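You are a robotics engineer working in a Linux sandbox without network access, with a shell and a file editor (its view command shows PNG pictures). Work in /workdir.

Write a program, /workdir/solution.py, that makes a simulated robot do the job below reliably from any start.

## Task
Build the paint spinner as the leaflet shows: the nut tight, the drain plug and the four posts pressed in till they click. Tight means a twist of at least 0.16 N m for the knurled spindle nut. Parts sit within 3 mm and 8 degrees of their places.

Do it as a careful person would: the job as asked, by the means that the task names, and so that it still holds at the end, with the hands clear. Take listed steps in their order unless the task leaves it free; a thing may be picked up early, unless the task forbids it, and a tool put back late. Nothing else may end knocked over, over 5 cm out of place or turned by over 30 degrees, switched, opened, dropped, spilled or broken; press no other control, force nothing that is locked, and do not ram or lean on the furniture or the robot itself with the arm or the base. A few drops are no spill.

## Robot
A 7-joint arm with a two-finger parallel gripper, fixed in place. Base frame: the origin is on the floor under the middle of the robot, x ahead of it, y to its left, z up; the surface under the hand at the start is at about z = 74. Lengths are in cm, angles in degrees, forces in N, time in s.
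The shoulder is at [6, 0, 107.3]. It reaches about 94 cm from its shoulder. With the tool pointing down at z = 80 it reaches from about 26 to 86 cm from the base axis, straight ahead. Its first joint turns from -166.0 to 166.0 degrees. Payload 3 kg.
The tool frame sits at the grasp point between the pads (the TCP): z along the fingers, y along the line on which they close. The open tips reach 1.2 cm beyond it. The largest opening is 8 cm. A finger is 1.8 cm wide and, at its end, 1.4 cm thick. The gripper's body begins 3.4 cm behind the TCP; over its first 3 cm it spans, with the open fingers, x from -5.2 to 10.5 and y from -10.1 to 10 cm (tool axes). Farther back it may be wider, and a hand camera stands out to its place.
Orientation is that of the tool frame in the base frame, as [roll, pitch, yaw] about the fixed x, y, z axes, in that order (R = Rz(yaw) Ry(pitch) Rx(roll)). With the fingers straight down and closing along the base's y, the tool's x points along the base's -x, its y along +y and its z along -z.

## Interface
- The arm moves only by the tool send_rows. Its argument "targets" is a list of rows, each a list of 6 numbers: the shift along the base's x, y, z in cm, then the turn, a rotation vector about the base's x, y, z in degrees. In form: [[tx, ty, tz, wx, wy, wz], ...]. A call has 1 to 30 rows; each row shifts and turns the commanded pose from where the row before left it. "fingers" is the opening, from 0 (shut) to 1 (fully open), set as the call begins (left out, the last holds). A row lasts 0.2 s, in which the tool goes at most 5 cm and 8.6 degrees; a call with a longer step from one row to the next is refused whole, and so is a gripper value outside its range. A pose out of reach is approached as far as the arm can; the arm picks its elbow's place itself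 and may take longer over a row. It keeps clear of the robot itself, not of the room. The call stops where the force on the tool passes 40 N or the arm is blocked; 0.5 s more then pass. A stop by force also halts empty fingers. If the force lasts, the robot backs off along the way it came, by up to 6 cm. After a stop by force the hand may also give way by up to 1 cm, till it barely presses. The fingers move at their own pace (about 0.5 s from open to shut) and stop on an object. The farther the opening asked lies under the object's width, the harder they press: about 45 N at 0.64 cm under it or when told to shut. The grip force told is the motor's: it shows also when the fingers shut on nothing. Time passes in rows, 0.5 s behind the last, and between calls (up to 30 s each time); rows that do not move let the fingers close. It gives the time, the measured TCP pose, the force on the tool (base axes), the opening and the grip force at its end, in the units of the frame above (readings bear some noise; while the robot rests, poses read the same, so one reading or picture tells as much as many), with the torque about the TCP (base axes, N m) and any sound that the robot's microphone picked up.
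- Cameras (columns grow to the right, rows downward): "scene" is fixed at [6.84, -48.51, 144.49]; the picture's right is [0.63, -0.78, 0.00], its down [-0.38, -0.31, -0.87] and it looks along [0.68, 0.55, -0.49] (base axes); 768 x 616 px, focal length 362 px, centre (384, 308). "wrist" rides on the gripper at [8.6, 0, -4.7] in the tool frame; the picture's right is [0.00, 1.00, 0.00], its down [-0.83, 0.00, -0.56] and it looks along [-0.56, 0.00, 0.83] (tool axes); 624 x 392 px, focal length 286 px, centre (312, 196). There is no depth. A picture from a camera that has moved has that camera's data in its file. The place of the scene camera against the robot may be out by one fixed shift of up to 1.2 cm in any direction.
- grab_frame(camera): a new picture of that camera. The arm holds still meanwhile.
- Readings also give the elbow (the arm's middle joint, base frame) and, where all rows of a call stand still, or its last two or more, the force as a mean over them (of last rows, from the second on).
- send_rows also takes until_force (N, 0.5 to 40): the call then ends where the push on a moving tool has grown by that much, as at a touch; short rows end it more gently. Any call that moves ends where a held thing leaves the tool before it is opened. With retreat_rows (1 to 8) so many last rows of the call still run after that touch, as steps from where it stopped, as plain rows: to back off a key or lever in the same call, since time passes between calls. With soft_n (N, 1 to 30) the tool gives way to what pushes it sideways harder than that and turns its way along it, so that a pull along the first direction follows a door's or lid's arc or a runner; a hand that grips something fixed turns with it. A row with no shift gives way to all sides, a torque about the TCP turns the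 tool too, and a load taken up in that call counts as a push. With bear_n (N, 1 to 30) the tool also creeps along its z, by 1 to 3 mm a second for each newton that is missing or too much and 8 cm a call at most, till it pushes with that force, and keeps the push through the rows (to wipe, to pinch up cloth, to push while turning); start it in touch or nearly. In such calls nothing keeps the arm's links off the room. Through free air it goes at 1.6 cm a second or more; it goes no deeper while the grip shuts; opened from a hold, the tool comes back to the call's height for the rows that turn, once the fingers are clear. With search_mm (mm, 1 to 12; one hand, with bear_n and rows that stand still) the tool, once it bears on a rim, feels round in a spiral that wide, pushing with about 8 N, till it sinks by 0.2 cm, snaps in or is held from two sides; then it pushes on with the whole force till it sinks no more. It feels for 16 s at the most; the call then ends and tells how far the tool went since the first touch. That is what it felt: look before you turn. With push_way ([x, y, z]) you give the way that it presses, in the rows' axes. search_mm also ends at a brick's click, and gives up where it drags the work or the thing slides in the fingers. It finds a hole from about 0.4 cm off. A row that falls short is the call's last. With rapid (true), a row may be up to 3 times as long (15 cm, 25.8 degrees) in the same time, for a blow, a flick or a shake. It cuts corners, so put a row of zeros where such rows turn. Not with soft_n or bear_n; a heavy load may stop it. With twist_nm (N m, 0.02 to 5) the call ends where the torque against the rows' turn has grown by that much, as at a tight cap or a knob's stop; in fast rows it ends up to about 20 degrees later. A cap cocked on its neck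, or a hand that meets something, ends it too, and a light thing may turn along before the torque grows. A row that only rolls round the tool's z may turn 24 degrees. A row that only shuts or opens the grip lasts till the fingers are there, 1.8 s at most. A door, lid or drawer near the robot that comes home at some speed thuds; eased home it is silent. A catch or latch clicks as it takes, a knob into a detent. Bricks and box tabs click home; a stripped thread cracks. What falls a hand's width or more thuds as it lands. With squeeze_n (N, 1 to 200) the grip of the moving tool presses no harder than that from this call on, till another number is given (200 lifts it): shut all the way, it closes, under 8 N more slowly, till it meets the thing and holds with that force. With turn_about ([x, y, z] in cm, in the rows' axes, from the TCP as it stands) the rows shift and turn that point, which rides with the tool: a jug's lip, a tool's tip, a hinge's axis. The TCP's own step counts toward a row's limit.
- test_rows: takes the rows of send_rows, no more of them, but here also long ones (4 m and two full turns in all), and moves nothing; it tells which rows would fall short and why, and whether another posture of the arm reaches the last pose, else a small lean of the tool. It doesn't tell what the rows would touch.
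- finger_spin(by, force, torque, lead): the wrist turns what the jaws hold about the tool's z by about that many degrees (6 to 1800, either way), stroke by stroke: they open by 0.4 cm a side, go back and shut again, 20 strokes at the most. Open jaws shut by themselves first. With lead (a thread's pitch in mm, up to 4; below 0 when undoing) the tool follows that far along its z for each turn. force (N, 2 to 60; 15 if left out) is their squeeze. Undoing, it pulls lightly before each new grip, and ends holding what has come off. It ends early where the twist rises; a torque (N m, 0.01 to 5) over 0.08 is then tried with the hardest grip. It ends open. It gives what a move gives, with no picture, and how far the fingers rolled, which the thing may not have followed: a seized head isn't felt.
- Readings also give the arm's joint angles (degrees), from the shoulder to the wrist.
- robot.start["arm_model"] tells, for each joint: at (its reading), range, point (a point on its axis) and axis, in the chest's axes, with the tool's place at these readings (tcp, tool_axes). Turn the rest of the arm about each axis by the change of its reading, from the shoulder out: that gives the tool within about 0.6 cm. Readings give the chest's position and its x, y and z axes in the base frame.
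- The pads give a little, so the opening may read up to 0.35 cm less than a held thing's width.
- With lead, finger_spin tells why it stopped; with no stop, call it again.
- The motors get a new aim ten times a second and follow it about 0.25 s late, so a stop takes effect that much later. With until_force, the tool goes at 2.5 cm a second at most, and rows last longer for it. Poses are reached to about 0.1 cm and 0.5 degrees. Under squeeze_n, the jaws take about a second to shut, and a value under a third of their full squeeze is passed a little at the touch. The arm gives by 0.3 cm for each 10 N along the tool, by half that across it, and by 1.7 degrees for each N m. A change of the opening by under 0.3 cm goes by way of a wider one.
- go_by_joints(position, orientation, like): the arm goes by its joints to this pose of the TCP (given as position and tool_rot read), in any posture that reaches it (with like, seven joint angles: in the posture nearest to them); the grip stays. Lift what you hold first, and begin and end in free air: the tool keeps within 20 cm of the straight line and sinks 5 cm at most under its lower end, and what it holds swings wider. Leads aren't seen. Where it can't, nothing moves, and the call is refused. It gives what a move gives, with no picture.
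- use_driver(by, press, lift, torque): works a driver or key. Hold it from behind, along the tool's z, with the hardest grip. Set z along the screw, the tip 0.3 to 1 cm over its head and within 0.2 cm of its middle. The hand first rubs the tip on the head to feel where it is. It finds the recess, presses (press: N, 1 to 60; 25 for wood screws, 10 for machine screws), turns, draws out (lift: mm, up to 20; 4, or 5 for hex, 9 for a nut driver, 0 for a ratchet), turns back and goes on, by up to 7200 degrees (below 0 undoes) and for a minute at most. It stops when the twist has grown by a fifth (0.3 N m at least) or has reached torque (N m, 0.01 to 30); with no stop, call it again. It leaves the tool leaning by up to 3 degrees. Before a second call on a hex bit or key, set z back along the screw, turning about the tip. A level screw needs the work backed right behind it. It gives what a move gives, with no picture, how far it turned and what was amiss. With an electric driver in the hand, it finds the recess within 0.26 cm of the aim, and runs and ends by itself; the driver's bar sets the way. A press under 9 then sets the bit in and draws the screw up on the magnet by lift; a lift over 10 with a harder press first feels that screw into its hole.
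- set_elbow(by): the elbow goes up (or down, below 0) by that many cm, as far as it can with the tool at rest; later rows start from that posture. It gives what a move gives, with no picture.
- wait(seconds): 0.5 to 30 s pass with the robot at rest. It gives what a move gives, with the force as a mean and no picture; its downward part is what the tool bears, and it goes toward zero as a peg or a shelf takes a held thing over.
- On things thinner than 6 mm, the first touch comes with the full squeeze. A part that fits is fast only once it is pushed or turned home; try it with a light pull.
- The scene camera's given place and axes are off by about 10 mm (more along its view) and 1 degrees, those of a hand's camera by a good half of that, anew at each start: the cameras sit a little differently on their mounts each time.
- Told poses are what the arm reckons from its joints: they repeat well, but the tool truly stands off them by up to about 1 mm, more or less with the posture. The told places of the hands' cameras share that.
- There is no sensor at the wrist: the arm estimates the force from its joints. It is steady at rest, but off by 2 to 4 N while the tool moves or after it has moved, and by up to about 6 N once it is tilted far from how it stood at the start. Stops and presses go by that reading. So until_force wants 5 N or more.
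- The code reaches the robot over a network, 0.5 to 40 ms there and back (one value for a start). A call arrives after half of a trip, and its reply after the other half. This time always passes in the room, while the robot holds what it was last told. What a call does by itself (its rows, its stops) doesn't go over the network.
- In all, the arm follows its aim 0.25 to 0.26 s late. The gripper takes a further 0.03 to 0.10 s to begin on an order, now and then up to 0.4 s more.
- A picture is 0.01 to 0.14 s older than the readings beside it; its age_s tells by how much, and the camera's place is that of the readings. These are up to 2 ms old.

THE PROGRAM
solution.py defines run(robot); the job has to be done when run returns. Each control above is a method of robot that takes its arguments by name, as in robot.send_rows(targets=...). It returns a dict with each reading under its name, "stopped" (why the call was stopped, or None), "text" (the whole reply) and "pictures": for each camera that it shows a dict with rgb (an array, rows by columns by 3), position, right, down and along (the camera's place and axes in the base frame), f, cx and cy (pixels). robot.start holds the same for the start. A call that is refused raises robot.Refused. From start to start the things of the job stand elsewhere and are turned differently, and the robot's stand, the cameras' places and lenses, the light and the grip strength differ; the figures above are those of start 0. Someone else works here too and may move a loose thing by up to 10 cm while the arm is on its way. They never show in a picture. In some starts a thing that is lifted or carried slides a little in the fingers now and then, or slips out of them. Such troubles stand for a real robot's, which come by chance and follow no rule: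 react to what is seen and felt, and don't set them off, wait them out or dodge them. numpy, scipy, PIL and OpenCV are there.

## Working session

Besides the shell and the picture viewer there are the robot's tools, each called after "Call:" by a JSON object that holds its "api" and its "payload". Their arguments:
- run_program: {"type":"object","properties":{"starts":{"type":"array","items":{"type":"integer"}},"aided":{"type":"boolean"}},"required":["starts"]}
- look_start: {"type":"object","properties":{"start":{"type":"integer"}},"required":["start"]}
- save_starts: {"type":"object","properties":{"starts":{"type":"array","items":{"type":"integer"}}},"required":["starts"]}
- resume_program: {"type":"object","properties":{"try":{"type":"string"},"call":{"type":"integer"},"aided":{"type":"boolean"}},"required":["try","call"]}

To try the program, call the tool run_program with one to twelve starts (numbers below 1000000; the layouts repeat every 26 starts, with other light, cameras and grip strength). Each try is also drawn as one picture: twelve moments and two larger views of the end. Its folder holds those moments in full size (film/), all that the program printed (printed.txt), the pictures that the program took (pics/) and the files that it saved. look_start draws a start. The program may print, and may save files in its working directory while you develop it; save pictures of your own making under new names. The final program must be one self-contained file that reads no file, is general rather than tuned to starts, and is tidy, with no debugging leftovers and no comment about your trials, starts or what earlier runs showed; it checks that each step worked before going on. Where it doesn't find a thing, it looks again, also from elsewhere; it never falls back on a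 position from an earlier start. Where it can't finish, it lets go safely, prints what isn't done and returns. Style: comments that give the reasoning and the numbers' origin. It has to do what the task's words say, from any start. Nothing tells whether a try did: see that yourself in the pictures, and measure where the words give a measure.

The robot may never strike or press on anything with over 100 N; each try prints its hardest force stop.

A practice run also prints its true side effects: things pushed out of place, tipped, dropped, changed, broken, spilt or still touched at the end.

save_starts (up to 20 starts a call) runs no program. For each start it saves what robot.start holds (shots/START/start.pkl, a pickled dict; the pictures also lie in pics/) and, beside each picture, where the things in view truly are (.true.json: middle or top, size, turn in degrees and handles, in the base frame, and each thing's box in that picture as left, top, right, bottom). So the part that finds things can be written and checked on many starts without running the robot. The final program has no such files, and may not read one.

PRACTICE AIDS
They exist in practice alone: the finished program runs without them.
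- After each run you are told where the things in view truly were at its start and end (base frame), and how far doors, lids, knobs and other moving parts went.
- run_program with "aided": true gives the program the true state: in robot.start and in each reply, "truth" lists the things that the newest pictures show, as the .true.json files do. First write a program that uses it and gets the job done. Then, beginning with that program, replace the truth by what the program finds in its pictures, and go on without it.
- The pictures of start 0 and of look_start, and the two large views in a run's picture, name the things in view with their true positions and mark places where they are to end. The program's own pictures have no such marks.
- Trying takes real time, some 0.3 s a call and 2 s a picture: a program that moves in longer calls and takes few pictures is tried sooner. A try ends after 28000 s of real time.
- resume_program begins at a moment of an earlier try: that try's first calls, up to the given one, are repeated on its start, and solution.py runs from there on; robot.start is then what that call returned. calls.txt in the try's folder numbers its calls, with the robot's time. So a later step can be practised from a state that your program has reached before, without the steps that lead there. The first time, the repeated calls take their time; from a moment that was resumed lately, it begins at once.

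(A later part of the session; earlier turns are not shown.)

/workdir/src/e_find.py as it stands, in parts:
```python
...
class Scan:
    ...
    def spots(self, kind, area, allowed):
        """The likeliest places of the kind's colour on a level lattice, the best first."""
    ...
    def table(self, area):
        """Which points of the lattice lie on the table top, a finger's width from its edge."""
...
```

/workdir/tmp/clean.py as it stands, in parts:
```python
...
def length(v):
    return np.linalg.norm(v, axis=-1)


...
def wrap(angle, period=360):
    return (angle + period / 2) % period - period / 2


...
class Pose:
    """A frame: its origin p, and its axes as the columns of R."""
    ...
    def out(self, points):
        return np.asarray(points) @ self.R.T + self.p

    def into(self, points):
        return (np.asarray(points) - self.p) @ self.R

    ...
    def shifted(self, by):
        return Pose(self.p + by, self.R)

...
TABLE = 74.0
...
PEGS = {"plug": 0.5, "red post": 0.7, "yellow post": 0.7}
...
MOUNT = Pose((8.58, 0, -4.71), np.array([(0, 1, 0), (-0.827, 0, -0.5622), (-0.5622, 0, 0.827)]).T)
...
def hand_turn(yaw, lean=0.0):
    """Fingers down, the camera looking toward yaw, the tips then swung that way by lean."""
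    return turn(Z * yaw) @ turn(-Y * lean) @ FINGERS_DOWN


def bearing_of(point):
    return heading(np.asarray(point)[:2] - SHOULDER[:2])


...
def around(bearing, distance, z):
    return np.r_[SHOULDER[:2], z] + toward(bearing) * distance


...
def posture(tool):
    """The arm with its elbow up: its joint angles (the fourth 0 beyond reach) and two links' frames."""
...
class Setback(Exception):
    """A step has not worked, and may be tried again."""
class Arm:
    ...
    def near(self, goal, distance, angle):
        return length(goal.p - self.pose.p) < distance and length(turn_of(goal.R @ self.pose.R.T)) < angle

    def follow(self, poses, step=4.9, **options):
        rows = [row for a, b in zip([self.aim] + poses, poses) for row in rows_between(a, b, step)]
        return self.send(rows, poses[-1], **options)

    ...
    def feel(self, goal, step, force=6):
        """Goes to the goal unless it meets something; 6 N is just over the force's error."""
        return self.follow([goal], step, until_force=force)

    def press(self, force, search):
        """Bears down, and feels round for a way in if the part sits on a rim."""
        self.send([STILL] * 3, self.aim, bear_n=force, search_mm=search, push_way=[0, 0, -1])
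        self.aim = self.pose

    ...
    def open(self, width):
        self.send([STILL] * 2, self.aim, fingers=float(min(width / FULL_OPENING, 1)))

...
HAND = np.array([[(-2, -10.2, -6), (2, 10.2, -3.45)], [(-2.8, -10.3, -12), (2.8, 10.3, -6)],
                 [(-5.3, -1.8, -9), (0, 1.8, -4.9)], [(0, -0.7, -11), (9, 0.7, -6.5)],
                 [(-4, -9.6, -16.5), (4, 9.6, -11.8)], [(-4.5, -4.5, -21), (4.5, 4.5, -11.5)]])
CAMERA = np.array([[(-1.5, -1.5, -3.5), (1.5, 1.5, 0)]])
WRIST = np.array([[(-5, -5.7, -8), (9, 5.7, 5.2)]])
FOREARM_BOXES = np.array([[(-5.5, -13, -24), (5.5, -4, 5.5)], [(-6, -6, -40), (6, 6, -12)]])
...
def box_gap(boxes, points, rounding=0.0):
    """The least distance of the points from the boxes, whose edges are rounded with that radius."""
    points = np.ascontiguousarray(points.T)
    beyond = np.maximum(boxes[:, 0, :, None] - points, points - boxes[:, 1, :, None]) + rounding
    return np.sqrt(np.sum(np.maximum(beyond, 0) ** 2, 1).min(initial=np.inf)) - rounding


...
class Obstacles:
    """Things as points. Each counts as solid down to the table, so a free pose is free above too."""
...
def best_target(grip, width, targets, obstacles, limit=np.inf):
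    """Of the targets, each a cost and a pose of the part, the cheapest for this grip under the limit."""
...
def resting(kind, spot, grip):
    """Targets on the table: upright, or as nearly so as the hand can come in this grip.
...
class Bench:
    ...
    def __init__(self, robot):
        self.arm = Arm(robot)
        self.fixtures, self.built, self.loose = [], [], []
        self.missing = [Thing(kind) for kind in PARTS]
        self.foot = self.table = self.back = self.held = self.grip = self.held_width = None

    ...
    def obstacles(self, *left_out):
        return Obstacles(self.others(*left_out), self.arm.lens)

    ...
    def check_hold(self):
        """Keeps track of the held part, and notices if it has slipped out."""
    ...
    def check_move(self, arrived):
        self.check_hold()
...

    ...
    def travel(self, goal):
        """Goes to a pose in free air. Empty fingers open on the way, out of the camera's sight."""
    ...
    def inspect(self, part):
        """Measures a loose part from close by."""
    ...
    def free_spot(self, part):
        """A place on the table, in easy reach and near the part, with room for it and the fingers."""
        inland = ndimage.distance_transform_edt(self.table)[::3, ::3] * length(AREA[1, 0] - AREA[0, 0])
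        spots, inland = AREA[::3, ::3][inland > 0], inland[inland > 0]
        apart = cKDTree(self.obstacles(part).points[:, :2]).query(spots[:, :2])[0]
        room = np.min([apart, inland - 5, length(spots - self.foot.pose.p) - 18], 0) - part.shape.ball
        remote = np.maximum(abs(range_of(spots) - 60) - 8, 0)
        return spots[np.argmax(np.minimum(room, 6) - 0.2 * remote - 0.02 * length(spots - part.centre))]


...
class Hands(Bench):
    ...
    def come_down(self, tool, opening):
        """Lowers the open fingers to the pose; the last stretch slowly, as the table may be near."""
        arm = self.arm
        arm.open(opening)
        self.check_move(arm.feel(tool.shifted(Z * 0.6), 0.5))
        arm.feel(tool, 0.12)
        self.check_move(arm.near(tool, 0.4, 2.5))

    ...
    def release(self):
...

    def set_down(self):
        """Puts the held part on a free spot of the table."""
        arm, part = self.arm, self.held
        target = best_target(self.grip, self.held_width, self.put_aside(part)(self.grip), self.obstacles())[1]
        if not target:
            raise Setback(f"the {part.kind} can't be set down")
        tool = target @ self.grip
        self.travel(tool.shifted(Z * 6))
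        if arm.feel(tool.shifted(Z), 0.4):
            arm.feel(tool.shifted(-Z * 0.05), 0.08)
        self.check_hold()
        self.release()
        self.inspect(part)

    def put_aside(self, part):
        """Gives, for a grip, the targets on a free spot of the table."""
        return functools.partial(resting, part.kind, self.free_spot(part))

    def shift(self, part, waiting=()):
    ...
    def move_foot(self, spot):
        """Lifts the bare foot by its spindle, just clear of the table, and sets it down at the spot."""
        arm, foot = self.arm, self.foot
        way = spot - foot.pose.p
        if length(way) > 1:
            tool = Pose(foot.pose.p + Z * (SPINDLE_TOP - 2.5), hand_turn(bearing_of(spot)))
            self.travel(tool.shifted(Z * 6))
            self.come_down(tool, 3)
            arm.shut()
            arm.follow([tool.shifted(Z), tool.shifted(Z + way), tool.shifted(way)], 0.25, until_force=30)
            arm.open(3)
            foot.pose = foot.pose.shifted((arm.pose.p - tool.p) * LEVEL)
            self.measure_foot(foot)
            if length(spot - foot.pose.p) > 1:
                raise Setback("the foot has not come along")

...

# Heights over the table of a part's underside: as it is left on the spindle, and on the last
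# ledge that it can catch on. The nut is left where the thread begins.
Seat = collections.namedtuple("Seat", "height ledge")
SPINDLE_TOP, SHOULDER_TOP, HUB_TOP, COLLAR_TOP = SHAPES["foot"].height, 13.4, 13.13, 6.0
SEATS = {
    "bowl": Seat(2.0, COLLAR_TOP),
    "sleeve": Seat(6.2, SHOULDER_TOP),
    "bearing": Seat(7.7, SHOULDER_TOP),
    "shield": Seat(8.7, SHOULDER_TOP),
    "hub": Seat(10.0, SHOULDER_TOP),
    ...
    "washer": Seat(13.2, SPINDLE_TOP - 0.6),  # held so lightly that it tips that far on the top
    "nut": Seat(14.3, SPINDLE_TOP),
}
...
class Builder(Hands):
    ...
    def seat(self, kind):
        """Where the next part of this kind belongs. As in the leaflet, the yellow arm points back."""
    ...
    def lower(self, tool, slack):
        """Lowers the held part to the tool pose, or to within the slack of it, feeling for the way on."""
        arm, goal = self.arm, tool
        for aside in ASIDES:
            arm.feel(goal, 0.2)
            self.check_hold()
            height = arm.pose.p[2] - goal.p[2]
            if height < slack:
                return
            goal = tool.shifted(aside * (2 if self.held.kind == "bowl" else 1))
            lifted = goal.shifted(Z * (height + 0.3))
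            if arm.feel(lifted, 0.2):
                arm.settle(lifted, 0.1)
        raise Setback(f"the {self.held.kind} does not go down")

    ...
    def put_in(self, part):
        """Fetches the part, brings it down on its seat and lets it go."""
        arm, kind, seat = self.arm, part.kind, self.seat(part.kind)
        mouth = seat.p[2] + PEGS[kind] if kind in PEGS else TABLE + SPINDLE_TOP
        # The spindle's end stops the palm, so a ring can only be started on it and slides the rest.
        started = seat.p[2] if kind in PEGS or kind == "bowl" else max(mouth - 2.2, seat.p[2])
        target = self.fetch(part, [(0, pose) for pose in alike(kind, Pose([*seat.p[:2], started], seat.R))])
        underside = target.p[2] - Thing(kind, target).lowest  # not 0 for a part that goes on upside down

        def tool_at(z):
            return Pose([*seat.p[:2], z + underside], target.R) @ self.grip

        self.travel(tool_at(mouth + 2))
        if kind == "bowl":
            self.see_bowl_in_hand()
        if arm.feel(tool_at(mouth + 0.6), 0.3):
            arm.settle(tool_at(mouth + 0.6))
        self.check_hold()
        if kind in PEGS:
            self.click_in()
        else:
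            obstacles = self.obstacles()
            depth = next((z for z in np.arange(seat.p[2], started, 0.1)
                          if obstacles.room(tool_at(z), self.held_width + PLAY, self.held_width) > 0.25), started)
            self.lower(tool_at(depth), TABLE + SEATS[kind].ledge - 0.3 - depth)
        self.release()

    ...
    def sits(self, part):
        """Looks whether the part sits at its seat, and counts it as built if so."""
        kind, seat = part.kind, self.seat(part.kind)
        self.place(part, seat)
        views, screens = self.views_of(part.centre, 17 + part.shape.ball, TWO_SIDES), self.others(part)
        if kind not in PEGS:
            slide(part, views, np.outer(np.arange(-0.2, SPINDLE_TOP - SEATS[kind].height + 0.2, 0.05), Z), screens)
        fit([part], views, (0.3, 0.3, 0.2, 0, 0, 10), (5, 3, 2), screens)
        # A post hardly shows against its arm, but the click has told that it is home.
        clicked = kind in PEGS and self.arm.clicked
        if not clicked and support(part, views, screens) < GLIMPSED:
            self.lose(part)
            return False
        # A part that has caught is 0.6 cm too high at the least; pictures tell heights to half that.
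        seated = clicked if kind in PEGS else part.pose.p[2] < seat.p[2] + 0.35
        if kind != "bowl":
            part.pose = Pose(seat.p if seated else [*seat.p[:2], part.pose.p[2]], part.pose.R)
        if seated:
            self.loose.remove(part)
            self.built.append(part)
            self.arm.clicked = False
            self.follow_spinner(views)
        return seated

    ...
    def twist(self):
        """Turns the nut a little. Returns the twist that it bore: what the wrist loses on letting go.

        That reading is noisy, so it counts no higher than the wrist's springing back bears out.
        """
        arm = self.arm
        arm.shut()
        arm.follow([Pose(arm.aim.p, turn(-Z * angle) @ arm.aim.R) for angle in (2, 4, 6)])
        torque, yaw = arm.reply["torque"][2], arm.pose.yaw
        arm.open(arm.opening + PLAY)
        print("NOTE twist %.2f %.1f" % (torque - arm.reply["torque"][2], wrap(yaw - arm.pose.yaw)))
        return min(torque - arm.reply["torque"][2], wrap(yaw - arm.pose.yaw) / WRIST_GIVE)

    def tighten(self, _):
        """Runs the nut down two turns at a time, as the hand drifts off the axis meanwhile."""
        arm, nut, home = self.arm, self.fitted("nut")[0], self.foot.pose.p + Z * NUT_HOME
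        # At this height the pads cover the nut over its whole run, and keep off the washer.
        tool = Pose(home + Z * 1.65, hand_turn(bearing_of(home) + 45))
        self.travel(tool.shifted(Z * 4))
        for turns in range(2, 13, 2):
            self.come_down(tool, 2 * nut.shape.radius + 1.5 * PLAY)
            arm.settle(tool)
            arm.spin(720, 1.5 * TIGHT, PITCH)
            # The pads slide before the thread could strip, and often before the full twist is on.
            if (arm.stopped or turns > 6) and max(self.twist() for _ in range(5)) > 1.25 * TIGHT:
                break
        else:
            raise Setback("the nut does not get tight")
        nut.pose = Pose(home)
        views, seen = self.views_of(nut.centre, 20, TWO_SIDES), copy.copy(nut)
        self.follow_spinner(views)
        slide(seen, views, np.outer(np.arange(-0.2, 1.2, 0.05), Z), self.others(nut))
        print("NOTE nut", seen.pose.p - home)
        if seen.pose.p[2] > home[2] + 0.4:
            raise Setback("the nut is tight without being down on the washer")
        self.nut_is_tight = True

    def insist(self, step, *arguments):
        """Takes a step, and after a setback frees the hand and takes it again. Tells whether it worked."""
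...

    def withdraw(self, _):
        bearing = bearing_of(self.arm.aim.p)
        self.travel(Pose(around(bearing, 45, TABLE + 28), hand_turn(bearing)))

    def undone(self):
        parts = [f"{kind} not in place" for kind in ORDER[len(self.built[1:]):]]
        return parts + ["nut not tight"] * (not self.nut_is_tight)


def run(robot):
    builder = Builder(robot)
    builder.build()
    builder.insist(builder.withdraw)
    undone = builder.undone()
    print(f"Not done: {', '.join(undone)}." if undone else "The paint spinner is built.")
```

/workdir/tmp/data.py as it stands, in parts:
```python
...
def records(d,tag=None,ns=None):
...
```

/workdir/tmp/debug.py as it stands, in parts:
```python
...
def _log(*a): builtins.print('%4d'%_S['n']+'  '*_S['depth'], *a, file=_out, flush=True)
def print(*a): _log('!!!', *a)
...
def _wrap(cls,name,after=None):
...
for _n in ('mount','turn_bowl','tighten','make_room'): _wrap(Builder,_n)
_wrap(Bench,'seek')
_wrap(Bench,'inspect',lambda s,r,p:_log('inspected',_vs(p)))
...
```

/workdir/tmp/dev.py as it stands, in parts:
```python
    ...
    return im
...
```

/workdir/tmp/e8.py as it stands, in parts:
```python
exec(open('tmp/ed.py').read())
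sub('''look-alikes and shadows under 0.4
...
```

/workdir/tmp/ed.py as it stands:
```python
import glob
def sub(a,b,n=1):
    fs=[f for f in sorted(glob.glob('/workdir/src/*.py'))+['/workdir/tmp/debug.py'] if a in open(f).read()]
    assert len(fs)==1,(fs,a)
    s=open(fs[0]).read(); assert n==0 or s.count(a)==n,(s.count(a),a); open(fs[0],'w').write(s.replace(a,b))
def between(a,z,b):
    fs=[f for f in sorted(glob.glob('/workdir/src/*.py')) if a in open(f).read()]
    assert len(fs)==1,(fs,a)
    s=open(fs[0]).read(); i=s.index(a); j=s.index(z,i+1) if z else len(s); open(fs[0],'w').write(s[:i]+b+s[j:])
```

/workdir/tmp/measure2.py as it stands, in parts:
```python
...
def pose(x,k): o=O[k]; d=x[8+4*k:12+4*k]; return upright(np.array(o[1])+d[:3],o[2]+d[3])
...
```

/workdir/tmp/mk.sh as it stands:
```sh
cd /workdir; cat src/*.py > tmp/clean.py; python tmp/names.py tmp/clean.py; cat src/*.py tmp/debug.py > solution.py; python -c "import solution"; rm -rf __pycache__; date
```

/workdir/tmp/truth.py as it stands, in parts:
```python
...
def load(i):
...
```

View /workdir/runs/022_start1/film/10_1083s.png

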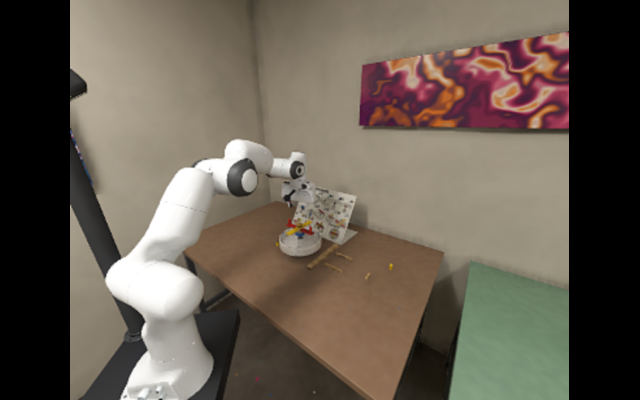

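```bash
cd /workdir && sed -n 105,140p runs/022_start1/out.txt | cut -c1-200; grep -E "^50[0-9] " runs/022_start1/io.txt | cut -c1-260; cat > tmp/t5.py <<'E'
exec(open('tmp/data.py').read())
rs=[r for r in records('022_start1','confirm')]
r=[r for r in rs if 495<r.n<506][0]
print(r.n,[(t.kind,t.centre) for t in r.loose],[(t.kind,t.centre) for t in r.built])
part=min(r.loose,key=lambda t:length(t.centre-[29.9,63.9,76]))
tool=Pose([29.9,63.85,81.7],Rotation.from_euler('xyz',[-180,-20,-20],degrees=True).as_matrix())
print(tool.R)
for th in r.fixtures+r.built+[part]:
    ob=Obstacles([th],r.lens); arm=posture(tool); g=[]
    for boxes,frame,rr in((HAND,tool,.5),(CAMERA,tool@MOUNT,0),(WRIST,arm.wrist,3),(FOREARM_BOXES,arm.forearm,3)):
        g+=[box_gap(b[None],frame.into(ob.points),rr) for b in boxes]
    print(th.kind,np.array(g).round(1))
    if th.kind=='red post': print(tool.into(th.pose.out(Z*4.1)))
E
OMP_NUM_THREADS=1 python tmp/t5.py
```

```text
 499   sits red post true [48.7, 55.8, 87.7] err [ 0.06 -0.18  0.05] tilt 0/0 | foot [43.13 61.44]  [ 0.02 -0.05  0.  ] tilt 0/0 yaw 1  [ 0.03 -0.1   0.  ] tilt 0/0 yaw 0
 499 mount yellow post 0
 499   pick yellow post cost 2.0 lean 20/20 play 1.8 at [29.94 63.79 76.6 ]
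 505     ~ send_rows [29.89, 63.87, 81.67] F [-0.3, -1.6, -0.2] w 3.29   stopped in row 6: the force on the tool changed by as much as was asked; the commanded pose now lies on the row's line, as far 
 505 !!! Setback: the hand did not get through (stopped in row 6: the force on the tool changed by as much as was asked; the commanded pose now lies on the row's line, as far along as the tool got).
 505 mount yellow post 1
 522   inspected yellow post true [29.9, 63.9, 75.6] err [ 0.03 -0.08  0.05] tilt 0/0
 522   pick yellow post cost 1.9 lean 20/20 play 1.8 at [29.93 63.82 76.6 ]
 526     ~ send_rows [29.92, 63.82, 81.72] F [-0.1, -1.5, 1.3] w 3.29   stopped in row 6: the force on the tool changed by as much as was asked; the commanded pose now lies on the row's line, as far a
 526 !!! Setback: the hand did not get through (stopped in row 6: the force on the tool changed by as much as was asked; the commanded pose now lies on the row's line, as far along as the tool got).
 526 mount yellow post 2
 543   inspected yellow post true [29.9, 63.9, 75.6] err [ 0.05 -0.08  0.05] tilt 0/0
 543   pick yellow post cost 1.9 lean 20/20 play 1.8 at [29.95 63.82 76.6 ]
 548     ~ send_rows [29.89, 63.86, 81.68] F [-0.6, -1.0, 0.6] w 3.26   stopped in row 6: the force on the tool changed by as much as was asked; the commanded pose now lies on the row's line, as far a
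 548 !!! Setback: the hand did not get through (stopped in row 6: the force on the tool changed by as much as was asked; the commanded pose now lies on the row's line, as far along as the tool got).
 548 mount yellow post 3
 567   inspected yellow post true [29.9, 63.9, 75.6] err [ 0.05 -0.08  0.05] tilt 0/0
 567   pick yellow post cost 2.0 lean 20/20 play 1.8 at [29.95 63.82 76.6 ]
 571     ~ send_rows [29.97, 63.8, 81.75] F [-1.0, -1.6, 3.6] w 3.28   stopped in row 6: the force on the tool changed by as much as was asked; the commanded pose now lies on the row's line, as far al
 571 !!! Setback: the hand did not get through (stopped in row 6: the force on the tool changed by as much as was asked; the commanded pose now lies on the row's line, as far along as the tool got).
 571 mount yellow post 4
 588   inspected yellow post true [29.9, 63.9, 75.6] err [ 0.06 -0.1   0.05] tilt 0/0
 588   pick yellow post cost 2.0 lean 20/20 play 1.8 at [29.96 63.8  76.6 ]
 592     ~ send_rows [29.91, 63.87, 81.67] F [-1.6, 0.3, -0.4] w 3.31   stopped in row 6: the force on the tool changed by as much as was asked; the commanded pose now lies on the row's line, as far a
 592 !!! Setback: the hand did not get through (stopped in row 6: the force on the tool changed by as much as was asked; the commanded pose now lies on the row's line, as far along as the tool got).
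 592 mount yellow post 5
 609   inspected yellow post true [29.9, 63.9, 75.6] err [ 0.05 -0.08  0.05] tilt 0/0
 609   pick yellow post cost 1.9 lean 20/20 play 1.8 at [29.95 63.82 76.6 ]
 613     ~ send_rows [29.96, 63.83, 81.72] F [-1.4, 0.1, 0.5] w 3.28   stopped in row 6: the force on the tool changed by as much as was asked; the commanded pose now lies on the row's line, as far al
 613 !!! Setback: the hand did not get through (stopped in row 6: the force on the tool changed by as much as was asked; the commanded pose now lies on the row's line, as far along as the tool got).
 613 mount yellow post 6
 630   inspected yellow post true [29.9, 63.9, 75.6] err [ 0.04 -0.08  0.05] tilt 0/0
 630   pick yellow post cost 1.9 lean 20/20 play 1.8 at [29.94 63.82 76.6 ]
 644   grip: held yellow post true [48.8, 67.1, 89.5] err [ 0.08 -0.09  0.04] tilt 0/0
 645   ~ send_rows [48.96, 67.13, 88.68] F [-0.3, -0.3, 4.8] w 1.42 snap  stopped in row 3: it sank and bears again, or is held from two sides; the commanded pose is now the measured one
 654   sits yellow post true [48.8, 67.1, 88.1] err [ 0.05 -0.11  0.05] tilt 0/0 | foot [43.13 61.44]  [-0.01 -0.07  0.  ] tilt 0/0 yaw -0  [ 0.02 -0.11  0.  ] tilt 0/0 yaw 1
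500 send_r {'targets': ([-13.52, 6.7, -5.54, -4.86, -5.14, 45.55], 8), 'fingers': 1.0} -> 944.2 [35.3, 62.09, 93.64] [-178.1, -16.6, -37.5] F [-0.8, -0.9, 1.1] T [0.04, -0.17, 0.04] w 7.99 0.0 j [62, 34, 8, 90, -24, 62, -61]  
501 send_r {'targets': ([-5.33, 1.7, -2.08, -3.09, -2.34, 16.77], 3), 'fingers': 1.0} -> 945.3 [29.95, 63.78, 91.58] [-180.0, -20.2, -19.8] F [-0.9, -0.2, -0.2] T [0.05, -0.17, 0.09] w 7.99 0.1 j [65, 34, 10, 93, -31, 58, -68]  
502 send_r {'targets': ([-0.0, 0.0, -7.9, 0.0, -0.0, -0.0], 4)} -> 946.6 [29.93, 63.85, 83.64] [-179.9, -20.1, -19.9] F [-1.7, -1.1, 1.0] T [0.2, -0.16, 0.15] w 7.99 0.0 j [66, 42, 9, 93, -34, 52, -64]  
504 send_r {'targets': ([0.0, 0.0, 0.0, 0.0, 0.0, 0.0], 2), 'fingers': 0.4112500000000029} -> 948.8 [29.93, 63.84, 83.62] [-180.0, -20.1, -19.9] F [-1.8, -1.4, 0.8] T [0.22, -0.21, 0.18] w 3.29 0.1 j [66, 42, 9, 93, -34, 52, -64]  
505 send_r {'targets': ([0.0, 0.0, -6.4, 0.0, 0.0, 0.0], 13), 'until_force': 6} -> 950.5 [29.89, 63.87, 81.67] [-180.0, -20.1, -19.9] F [-0.3, -1.6, -0.2] T [0.21, -0.03, 0.1] w 3.29 0.0 j [67, 44, 8, 92, -34, 50, -64] stopped in row 6: the force on the tool c
506 send_r {'targets': ([0.0, 0.0, 8.33, 0.0, 0.0, 0.0], 4)} -> 951.9 [29.93, 63.78, 90.03] [-180.0, -20.1, -19.9] F [-0.6, -0.7, 0.3] T [0.13, -0.04, 0.09] w 3.29 0.0 j [65, 36, 10, 94, -31, 57, -68]  
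507 send_r {'targets': ([10.89, -2.79, 7.95, 6.89, 6.44, -44.67], 8), 'fingers': 1.0} -> 954.0 [40.8, 61.08, 97.95] [-178.8, -10.8, -65.1] F [-0.7, 0.4, 1.1] T [0.0, -0.12, 0.1] w 7.99 0.1 j [58, 36, 6, 79, -14, 71, -47]  
508 send_r {'targets': ([2.69, -0.99, 1.99, 0.73, 1.43, -11.34], 2), 'fingers': 1.0} -> 955.0 [43.46, 60.06, 99.81] [179.6, -9.9, -76.1] F [-0.5, -1.3, -1.2] T [0.1, -0.14, 0.02] w 7.99 0.1 j [56, 38, 5, 73, -10, 77, -40]  
503 [('yellow post', array([29.94, 63.79, 75.65])), ('yellow post', array([85.59, 34.3 , 75.65]))] [('foot', array([43.13, 61.44, 81.45])), ('bowl', array([43.04, 61.45, 78.48])), ('plug', array([36.42, 54.67, 77.3 ])), ('sleeve', array([43.13, 61.44, 80.95])), ('bearing', array([43.13, 61.44, 82.2 ])), ('shield', array([43.13, 61.44, 83.35])), ('hub', array([43.13, 61.44, 85.56])), ('red arm', array([43.12, 61.45, 86.  ])), ('yellow arm', array([43.13, 61.4 , 86.8 ])), ('washer', array([43.13, 61.44, 87.3 ])), ('nut', array([43.13, 61.44, 88.2 ])), ('red post', array([37.55, 67.07, 87.75])), ('red post', array([48.76, 55.62, 87.75]))]
[[ 0.88 -0.34  0.32]
 [-0.32 -0.94 -0.12]
 [ 0.34 -0.   -0.94]]
leaflet [18.8 20.2 26.4 26.7 24.2 27.8 24.  33.6 40.9 52.1]
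rack [24.2 25.5 29.4 25.7 29.7 30.7 22.6 31.4 34.5 39.6]
rest [31.1 32.2 35.  30.5 35.7 35.9 27.5 36.6 41.1 44.6]
rest [35.4 36.4 37.9 32.4 39.7 39.1 29.7 40.7 46.2 50.1]
block [51.5 52.2 55.7 50.1 54.9 55.3 47.3 54.3 60.2 58.9]
foot [10.8 12.4 12.7  7.4 14.4 13.8  4.8 16.8 23.4 30.8]
bowl [ 4.5  7.1  6.1  7.6 12.9 12.6  8.9 16.8 17.7 30.8]
plug [10.6 12.6 13.8 13.5 17.9 17.6 10.9 21.3 22.4 33.7]
sleeve [12.3 13.5 14.8 11.2 17.8 17.3  8.2 21.3 25.8 35.8]
bearing [11.6 12.7 14.1 10.2 16.8 16.3  7.2 20.2 24.9 34.7]
shield [10.3 11.3 12.8  8.8 15.4 14.9  5.9 18.8 23.5 33.3]
hub [10.8 11.3 13.2  7.3 14.4 13.9  4.5 17.2 23.2 31.7]
red arm [ 3.5  4.2  6.9  5.6  9.   8.7  2.8 13.9 19.9 31.9]
yellow arm [ 7.4  7.6 10.7  5.5 10.9 10.5  2.4 13.4 16.8 26.4]
washer [11.3 11.5 13.7  7.1 14.1 13.5  4.2 17.  23.  31.2]
nut [11.3 11.4 13.7  6.4 13.4 12.9  3.8 16.  22.4 30.1]
red post [ 4.8  5.   8.2  4.4  7.3  7.   3.4 12.1 19.5 30.4]
[ 8.49 -5.64 -5.53]
red post [19.2 19.4 21.6 13.8 20.7 20.2 11.3 21.1 27.9 31.4]
[22.07  1.28 -0.59]
yellow post [ 7.4  9.9  8.8 10.7 15.7 15.4 12.8 19.7 20.4 36.2]
```

```bash
cd /workdir && grep -n -B3 -A2 "foot now" runs/022_start0/out.txt | cut -c1-200; cat > tmp/t5.py <<'E'
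import pickle
R=pickle.load(open('runs/022_start0/rec.pkl','rb')); last=None
for r in R:
    t=(r['truth'] or {}).get('foot')
    if t:
        s=(t[0]['centre'],t[0]['yaw'],t[0]['tilt'])
        if s!=last: print(r['n'],s); last=s
E
python tmp/t5.py; grep -n "until_force': 30" -B6 -A1 runs/022_start0/io.txt | cut -c1-330; grep -n -i "40 N\|passed" -B3 -A1 runs/022_start5/io.txt | cut -c1-330
```

```text
3-  70 lens [ 0.06  0.12 -0.58 -0.1   0.12  0.17] missing [] cpu 15
4-  70    foot true [74.0, 33.0, 81.4] err [ 0.06 -0.05  0.05] tilt 0/0
5-  70 make_room 0
6:  99   foot now foot true [72.0, 35.9, 81.4] err [0.04 0.01 0.05] tilt 0/0
7-  99   shift red post
8-  99     pick red post cost 4.6 lean 55/55 play 1.8 at [87.67 33.86 77.3 ]
9- 105       confirm support 0.82 red post true [87.6, 33.9, 76.0] err [ 0.03 -0.06  0.05] tilt 0/0
10- 111     set_down
11- 133       inspected red post true [58.2, 5.4, 76.0] err [ 0.05 -0.05  0.05] tilt 0/0
12: 163   foot now foot true [73.7, 33.0, 81.4] err [ 0.04 -0.05  0.05] tilt 0/0
13- 163 mount bowl 0
14- 163   pick bowl cost 0.0 lean 0/0 play 1.8 at [62.13 53.91 77.6 ]
25 ([74.0, 33.0, 81.4], -90.0, 0)
84 ([72.0, 35.9, 81.4], -93.0, 0)
148 ([73.7, 33.0, 81.4], -96.0, 0)
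49-72 send_r {'targets': ([10.66, -5.86, -0.33, 1.65, -2.82, -7.4], 3), 'fingers': 1.0} -> 107.6 [74.01, 32.92, 92.37] [-180.0, -0.2, -151.0] F [-1.0, -1.0, -0.7] T [-0.02, -0.06, 0.02] w 7.99 0.0 j [31, 47, -8, 69, 6, 64, -6]  
50-73 send_r {'targets': ([0.0, 0.0, 0.0, 0.0, 0.0, 0.0], 2), 'fingers': 0.375} -> 109.0 [74.0, 32.95, 92.39] [-180.0, -0.2, -151.0] F [0.3, -1.5, -0.6] T [0.02, 0.08, 0.03] w 2.95 0.0 j [31, 47, -8, 69, 6, 64, -6]  
51-74 send_r {'targets': ([0.0, 0.0, -5.4, 0.0, 0.0, 0.0], 11), 'until_force': 6} -> 111.7 [74.1, 32.94, 86.98] [-180.0, -0.2, -151.0] F [-0.1, -1.8, 1.5] T [0.22, 0.09, 0.03] w 2.95 0.1 j [31, 52, -7, 70, 6, 59, -6]  
52-75 send_r {'targets': ([0.0, 0.0, -0.6, 0.0, 0.0, 0.0], 5), 'until_force': 6} -> 113.3 [74.05, 32.94, 86.38] [-180.0, -0.2, -151.0] F [0.3, -1.7, 0.9] T [0.08, 0.15, 0.04] w 2.95 0.1 j [31, 52, -7, 70, 7, 58, -6]  
53-76 send_r {'targets': ([0.0, 0.0, 0.0, 0.0, 0.0, 0.0], 6), 'fingers': 0.0, 'squeeze_n': 6} -> 116.4 [74.03, 32.98, 86.39] [180.0, -0.2, -150.9] F [1.5, -1.3, 0.4] T [0.09, 0.24, 0.04] w 0.99 4.0 j [31, 52, -7, 70, 7, 58, -6]  
54-77 send_r {'targets': ([0.0, 0.0, 0.0, 0.0, 0.0, 0.0], 6), 'fingers': 0.0, 'squeeze_n': 27} -> 118.1 [74.03, 32.98, 86.39] [180.0, -0.2, -150.9] F [1.7, -1.2, 0.2] T [0.1, 0.1, 0.07] w 0.99 27.0 j [31, 52, -7, 70, 7, 58, -6]  
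55:78 send_r {'targets': ([-2.0, 3.46, 0.0, 0.0, 0.0, 0.0], 27), 'until_force': 30} -> 124.1 [72.03, 35.96, 86.56] [-180.0, -0.5, -151.1] F [-5.6, -12.4, 2.0] T [0.24, 0.29, 0.14] w 0.98 26.5 j [33, 51, -7, 71, 6, 58, -3]  
56-79 send_r {'targets': ([0.0, 0.0, 0.0, 0.0, 0.0, 0.0], 2), 'fingers': 0.375} -> 125.7 [72.04, 35.94, 86.56] [-180.0, -0.5, -151.1] F [0.4, -2.5, -0.1] T [0.24, 0.14, 0.06] w 2.98 0.0 j [33, 51, -7, 72, 6, 58, -3]  
--
102-135 send_r {'targets': ([2.86, 11.73, 1.94, -1.47, -3.05, 26.62], 4), 'fingers': 1.0} -> 213.0 [72.08, 35.83, 92.43] [-180.0, -0.1, -154.1] F [-0.6, -0.6, -0.4] T [-0.04, -0.06, 0.04] w 7.99 0.0 j [25, 46, 5, 71, -4, 63, 5]  
103-136 send_r {'targets': ([0.0, 0.0, 0.0, 0.0, 0.0, 0.0], 2), 'fingers': 0.375} -> 215.8 [72.09, 35.81, 92.42] [-180.0, -0.1, -154.2] F [-0.7, -0.6, 0.2] T [-0.03, -0.05, 0.04] w 3.02 0.0 j [25, 46, 5, 71, -4, 63, 5]  
104-137 send_r {'targets': ([0.0, 0.0, -5.4, 0.0, 0.0, 0.0], 11), 'until_force': 6} -> 218.6 [72.06, 35.85, 87.09] [-180.0, -0.1, -154.2] F [-0.8, -0.3, 0.5] T [0.04, -0.04, 0.05] w 3.02 0.1 j [25, 50, 5, 72, -5, 58, 5]  
105-138 send_r {'targets': ([0.0, 0.0, -0.6, 0.0, 0.0, 0.0], 5), 'until_force': 6} -> 220.1 [72.07, 35.87, 86.5] [-180.0, -0.1, -154.2] F [-0.2, -0.8, 1.5] T [0.07, -0.04, 0.1] w 3.02 0.0 j [25, 51, 5, 72, -5, 58, 5]  
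106-139 send_r {'targets': ([0.0, 0.0, 0.0, 0.0, 0.0, 0.0], 6), 'fingers': 0.0, 'squeeze_n': 6} -> 223.6 [72.05, 35.92, 86.52] [-180.0, -0.1, -154.1] F [-0.6, -0.1, 0.0] T [0.19, -0.08, 0.12] w 0.99 17.3 j [25, 51, 5, 72, -5, 58, 5]  
107-140 send_r {'targets': ([0.0, 0.0, 0.0, 0.0, 0.0, 0.0], 6), 'fingers': 0.0, 'squeeze_n': 27} -> 225.4 [72.05, 35.92, 86.52] [-180.0, -0.1, -154.1] F [-1.4, 0.5, 0.0] T [0.09, 0.07, 0.09] w 0.99 27.8 j [25, 51, 5, 72, -5, 58, 5]  
108:141 send_r {'targets': ([2.02, -2.96, 0.0, 0.0, 0.0, 0.0], 25), 'until_force': 30} -> 230.9 [73.7, 32.99, 86.63] [-180.0, -0.5, -154.0] F [-9.3, 2.4, 1.7] T [-0.03, 0.01, 0.23] w 0.98 26.6 j [23, 51, 5, 71, -4, 59, 2]  
109-142 send_r {'targets': ([0.0, 0.0, 0.0, 0.0, 0.0, 0.0], 2), 'fingers': 0.375} -> 232.5 [73.7, 33.0, 86.64] [-180.0, -0.5, -154.0] F [-1.9, 0.2, -0.8] T [0.06, -0.21, 0.17] w 2.98 0.1 j [23, 51, 5, 71, -4, 59, 2]  
309-388 send_r {'targets': ([0.0, 0.0, -1.54, -0.0, -0.0, 0.0], 2)} -> 657.4 [22.18, -62.03, 81.05] [180.0, -14.0, 100.2] F [1.3, 0.1, -1.2] T [0.14, 0.27, -0.17] w 2.66 22.6 j [-72, 43, -5, 92, 5, 59, 1]  
310-389 send_r {'targets': ([0.0, 0.0, -5.0, 0.0, 0.0, 0.0], 13), 'until_force': 6} -> 660.5 [22.23, -62.03, 76.09] [-180.0, -14.1, 100.1] F [1.7, 0.1, -0.3] T [0.12, 0.15, -0.08] w 2.66 22.0 j [-72, 49, -5, 90, 6, 55, 1]  
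311-390 send_r {'targets': ([0.0, 0.0, -1.05, 0.0, 0.0, 0.0], 14), 'until_force': 6} -> 663.8 [22.26, -62.06, 75.39] [-180.0, -14.1, 100.1] F [0.3, 1.2, 0.3] T [-0.04, 0.05, -0.31] w 2.66 22.0 j [-72, 50, -5, 90, 6, 55, 1] stopped in row 14: the force on the tool changed by as much as was asked; the commanded pose now lies on th
312:391 send_r {'targets': ([0.0, 0.0, 0.0, 0.0, 0.0, 0.0], 2), 'fingers': 0.445} -> 664.6 [22.17, -62.02, 75.39] [180.0, -14.1, 100.2] F [0.4, 0.6, -0.5] T [0.02, 0.05, -0.27] w 3.56 0.1 j [-72, 50, -5, 90, 6, 55, 1] stopped in row 1: the force on the tool passed its limit at 40 N (the readings are from after the stop); the com
313-392 send_r {'targets': ([0.0, 0.0, 5.61, 0.0, 0.0, 0.0], 3)} -> 665.9 [22.18, -61.96, 81.02] [180.0, -14.1, 100.2] F [-0.3, 0.3, -1.6] T [0.06, 0.08, -0.22] w 3.56 0.1 j [-71, 43, -6, 92, 6, 59, 1]  
```

```bash
cd /workdir && cat > tmp/e1.py <<'E'
exec(open('tmp/ed.py').read())
sub('''    def press(self, force, search):''','''    def approach(self, goal, step):
        """Feels along a way that ought to be free. The force's error can feign a touch, so it tries twice."""
        return self.feel(goal, step) or self.feel(goal, step, 9)

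    def press(self, force, search):''')
sub('''self.check_move(arm.feel(tool.shifted(Z * 0.6), 0.5))''','''self.check_move(arm.approach(tool.shifted(Z * 0.6), 0.5))''')
between('''    def set_down(self):''','''    def put_aside(''','''    def set_down(self):
        """Puts the held part on a free spot of the table."""
        arm, part, spot = self.arm, self.held, self.free_spot(self.held)
        target = best_target(self.grip, self.held_width, resting(part.kind, spot, self.grip), self.obstacles())[1]
        if target:
            tool = target @ self.grip
            self.travel(tool.shifted(Z * 6))
        if not target or not arm.approach(tool.shifted(Z), 0.4) and not arm.near(tool, 1.5, 2.5):
            self.shunned.append(spot)
            self.check_hold()
            raise Setback(f"the {part.kind} can't be set down there")
        if not arm.feel(tool.shifted(-Z * 0.05), 0.08):
            arm.follow([arm.aim.shifted(Z * 0.12)])  # or the fingertips might scrape as they open
        self.check_hold()
        self.release()
        self.inspect(part)

''')
sub('''        self.fixtures, self.built, self.loose = [], [], []
''','''        self.fixtures, self.built, self.loose = [], [], []
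        self.shunned = []  # spots that looked free and weren't
''')
sub('''        apart = cKDTree(self.obstacles(part).points[:, :2]).query(spots[:, :2])[0]''',
'''        apart = cKDTree(np.vstack([self.obstacles(part).points, *self.shunned])[:, :2]).query(spots[:, :2])[0]''')
sub('''            arm.follow([tool.shifted(Z), tool.shifted(Z + way), tool.shifted(way)], 0.25, until_force=30)
''','''            for stage in (Z * 2, Z * 2 + way, way):  # the arm gives by nearly half of that lift
                arm.feel(tool.shifted(stage), 0.25, 35)
''')
sub('''            arm.feel(goal, 0.2)
            self.check_hold()
            height = arm.pose.p[2] - goal.p[2]
            if height < slack:''','''            arrived = arm.feel(goal, 0.2)
            self.check_hold()
            height = arm.pose.p[2] - goal.p[2]
            if arrived or height < slack:''')
sub('''max(mouth - 2.2, seat.p[2])''','''max(mouth - 2.2, seat.p[2] + 0.7)''')
sub('''        if arm.feel(tool_at(mouth + 0.6), 0.3):''','''        if arm.approach(tool_at(mouth + 0.6), 0.3):''')
sub('''        # A part that has caught is 0.6 cm too high at the least; pictures tell heights to half that.
        seated = clicked if kind in PEGS else part.pose.p[2] < seat.p[2] + 0.35
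''','''        seated = clicked if kind in PEGS else part.pose.p[2] < seat.p[2] + SEATS[kind].leeway
''')
sub('''Seat = collections.namedtuple("Seat", "height ledge")
''','''@@SEAT@@''')
sub('''# Heights over the table of a part's underside: as it is left on the spindle, and on the last
# ledge that it can catch on. The nut is left where the thread begins.
@@SEAT@@''','''class Seat(collections.namedtuple("Seat", "height ledge")):
    """A part's underside over the table: at its place, and on the last ledge that it can catch on."""

    @property
    def leeway(self):
        """How high a seated part may look: halfway to the ledge, as pictures tell heights to 0.35 cm."""
        return np.clip((self.ledge - self.height) / 2, 0.45, 1)


''')
sub('''    "nut": Seat(14.3, SPINDLE_TOP),''','''    "nut": Seat(14.3, SPINDLE_TOP),  # where the thread begins''')
sub('''        print("NOTE twist %.2f %.1f" % (torque - arm.reply["torque"][2], wrap(yaw - arm.pose.yaw)))
''','')
sub('''        print("NOTE nut", seen.pose.p - home)
''','')
sub('''_wrap(Bench,'seek')''','''_wrap(Bench,'seek'); _wrap(Builder,'twist',lambda s,r:_log('twist %.2f'%r))''')
E
python tmp/e1.py && sh tmp/mk.sh; grep -n "yellow arm" runs/022_start*/out.txt | grep -i "sits" | cut -c1-200 | grep -v support; cat tmp/an.py; grep -A14 "mount yellow arm" runs/022_start9/out.txt | cut -c1-200
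```

```text
undefined: [] unused: []
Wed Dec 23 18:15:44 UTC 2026
runs/022_start0/out.txt:88: 490   sits yellow arm true [73.8, 33.0, 86.8] err [-0.04 -0.05  0.  ] tilt 0/0 yaw 0 | foot [73.74 32.95]
runs/022_start1/out.txt:59: 296   sits yellow arm true [43.2, 61.5, 86.8] err [-0.04 -0.11  0.  ] tilt 0/0 yaw -0 | foot [43.13 61.44]
runs/022_start10/out.txt:64: 349   sits yellow arm true [69.1, 32.9, 86.8] err [-0.03  0.01  0.  ] tilt 0/0 yaw -0 | foot [69.03 32.98]
runs/022_start11/out.txt:66: 330   sits yellow arm true [74.0, 28.0, 86.8] err [-0.01 -0.    0.  ] tilt 0/0 yaw 0 | foot [73.98 27.98]
runs/022_start12/out.txt:67: 355   sits yellow arm true [74.0, 13.0, 86.8] err [-0.01 -0.04  0.  ] tilt 0/0 yaw -0 | foot [74.05 12.99]
runs/022_start5/out.txt:70: 365   sits yellow arm true [61.5, -36.1, 86.8] err [0.02 0.07 0.  ] tilt 0/0 yaw -0 | foot [ 61.56 -35.98]
runs/022_start6/out.txt:70: 375   sits yellow arm true [69.0, 23.0, 86.8] err [-0.08  0.03  0.  ] tilt 0/0 yaw -0 | foot [68.93 23.08]
runs/022_start9/out.txt:57: 289   sits yellow arm true [43.1, 61.6, 86.8] err [-0.06  0.01  0.  ] tilt 0/0 yaw 0 | foot [43.1  61.57]
import sys,re,glob,numpy as np
# prints only what is unusual in a run's log
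for d in sorted(glob.glob('/workdir/runs/'+sys.argv[1]),key=lambda d:(d.split('_')[0],int(d.split('start')[1]))):
    print('==',d.split('/')[-1]); n=0
    for l in open(d+'/out.txt'):
        l=re.sub(' +',' ',l.rstrip()); keep=bool(re.search(r'foot now|!!!|END|REFUSED|shift|seek|set_down|File |Error|finger_spin.*(shut|grip)|NOTE',l))
        m=re.search(r'err \[([^]]*)\]',l); e=np.linalg.norm([float(x) for x in m[1].split()]) if m else 0
        t=re.search(r'tilt (\d+)/(\d+)',l); s=re.search(r'support ([\d.]+)',l); c=re.search(r'cost ([\d.]+)',l)
        if e>(.6 if 'held bowl' in l else .3) and not('LOSE look' in l and e>2 and e<5) or t and abs(int(t[1])-int(t[2]))>3 or s and float(s[1])<.5 or c and float(c[1])>2.5: keep=True
        if '~' in l and not re.search('sank and bears|as much as was asked|finger_spin',l): keep=True
        if 'missing [' in l and 'missing []' not in l: keep=True
        if keep:
            l=re.sub(r'stopped in row \d+: |; the commanded pose.*|send_rows |seen-held \(tool\) ','',l); n+=1
            if n<int(sys.argv[2] if len(sys.argv)>2 else 40) or 'END' in l or 'Not done' in l: print(l[:175])
 266 mount yellow arm 0
 266   pick yellow arm cost 0.3 lean 0/0 play 1.8 at [63.84 41.56 76.74]
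 269     confirm support 0.91 yellow arm true [63.9, 41.5, 75.8] err [ 0.07  0.09 -0.  ] tilt 0/0 yaw -0
 281   grip: held yellow arm true [43.1, 61.6, 90.0] err [ 0.03  0.02 -0.09] tilt 0/0 yaw 0
 289     sits support 0.88 yellow arm true [43.1, 61.6, 86.8] err [-0.06  0.01 -0.  ] tilt 0/0 yaw 0
 289   sits yellow arm true [43.1, 61.6, 86.8] err [-0.06  0.01  0.  ] tilt 0/0 yaw 0 | foot [43.1  61.57]
 289 mount washer 0
 289   pick washer cost 4.5 lean 40/40 play 1.8 at [63.26 27.67 75.49]
 293     confirm support 0.96 washer true [63.2, 27.6, 74.1] err [-0.01  0.06  0.  ] tilt 0/0
 297     ~ send_rows [63.26, 27.66, 75.49] F [0.1, -1.4, 1.6] w 4.58   stopped in row 9: the force on the tool changed by as much as was asked; the commanded pose now lies on the row's line, as far al
 312   grip: held washer true [43.1, 61.5, 89.5] err [-0.01  0.07  0.05] tilt 0/0
 321     sits support 0.93 washer true [43.2, 61.5, 87.3] err [-0.08  0.08  0.05] tilt 0/0
 321   sits washer true [43.2, 61.5, 87.3] err [-0.1   0.07  0.  ] tilt 0/0 | foot [43.1  61.57]
 321 mount nut 0
 321   pick nut cost 0.0 lean 0/0 play 1.8 at [72.21 37.41 75.35]
```

```bash
cd /workdir && cat > tmp/e1.py <<'E'
exec(open('tmp/ed.py').read())
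between('''    def withdraw(self, _):''','''    def undone(''','''    def step_back(self, _):
        bearing = bearing_of(self.arm.aim.p)
        self.travel(Pose(around(bearing, 45, TABLE + 28), hand_turn(bearing)))

    def withdraw(self):
        """Takes the hand away. A part that no free spot would take is lowered on what is under it."""
        if not self.insist(self.step_back) and self.held:
            self.arm.approach(self.arm.aim.shifted(Z * (TABLE - self.held.lowest)), 0.3)
            self.release()
            self.insist(self.step_back)

''')
sub('''    builder.insist(builder.withdraw)''','''    builder.withdraw()''')
E
python tmp/e1.py && sh tmp/mk.sh
```

```text
undefined: [] unused: []
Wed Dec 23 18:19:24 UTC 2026
```

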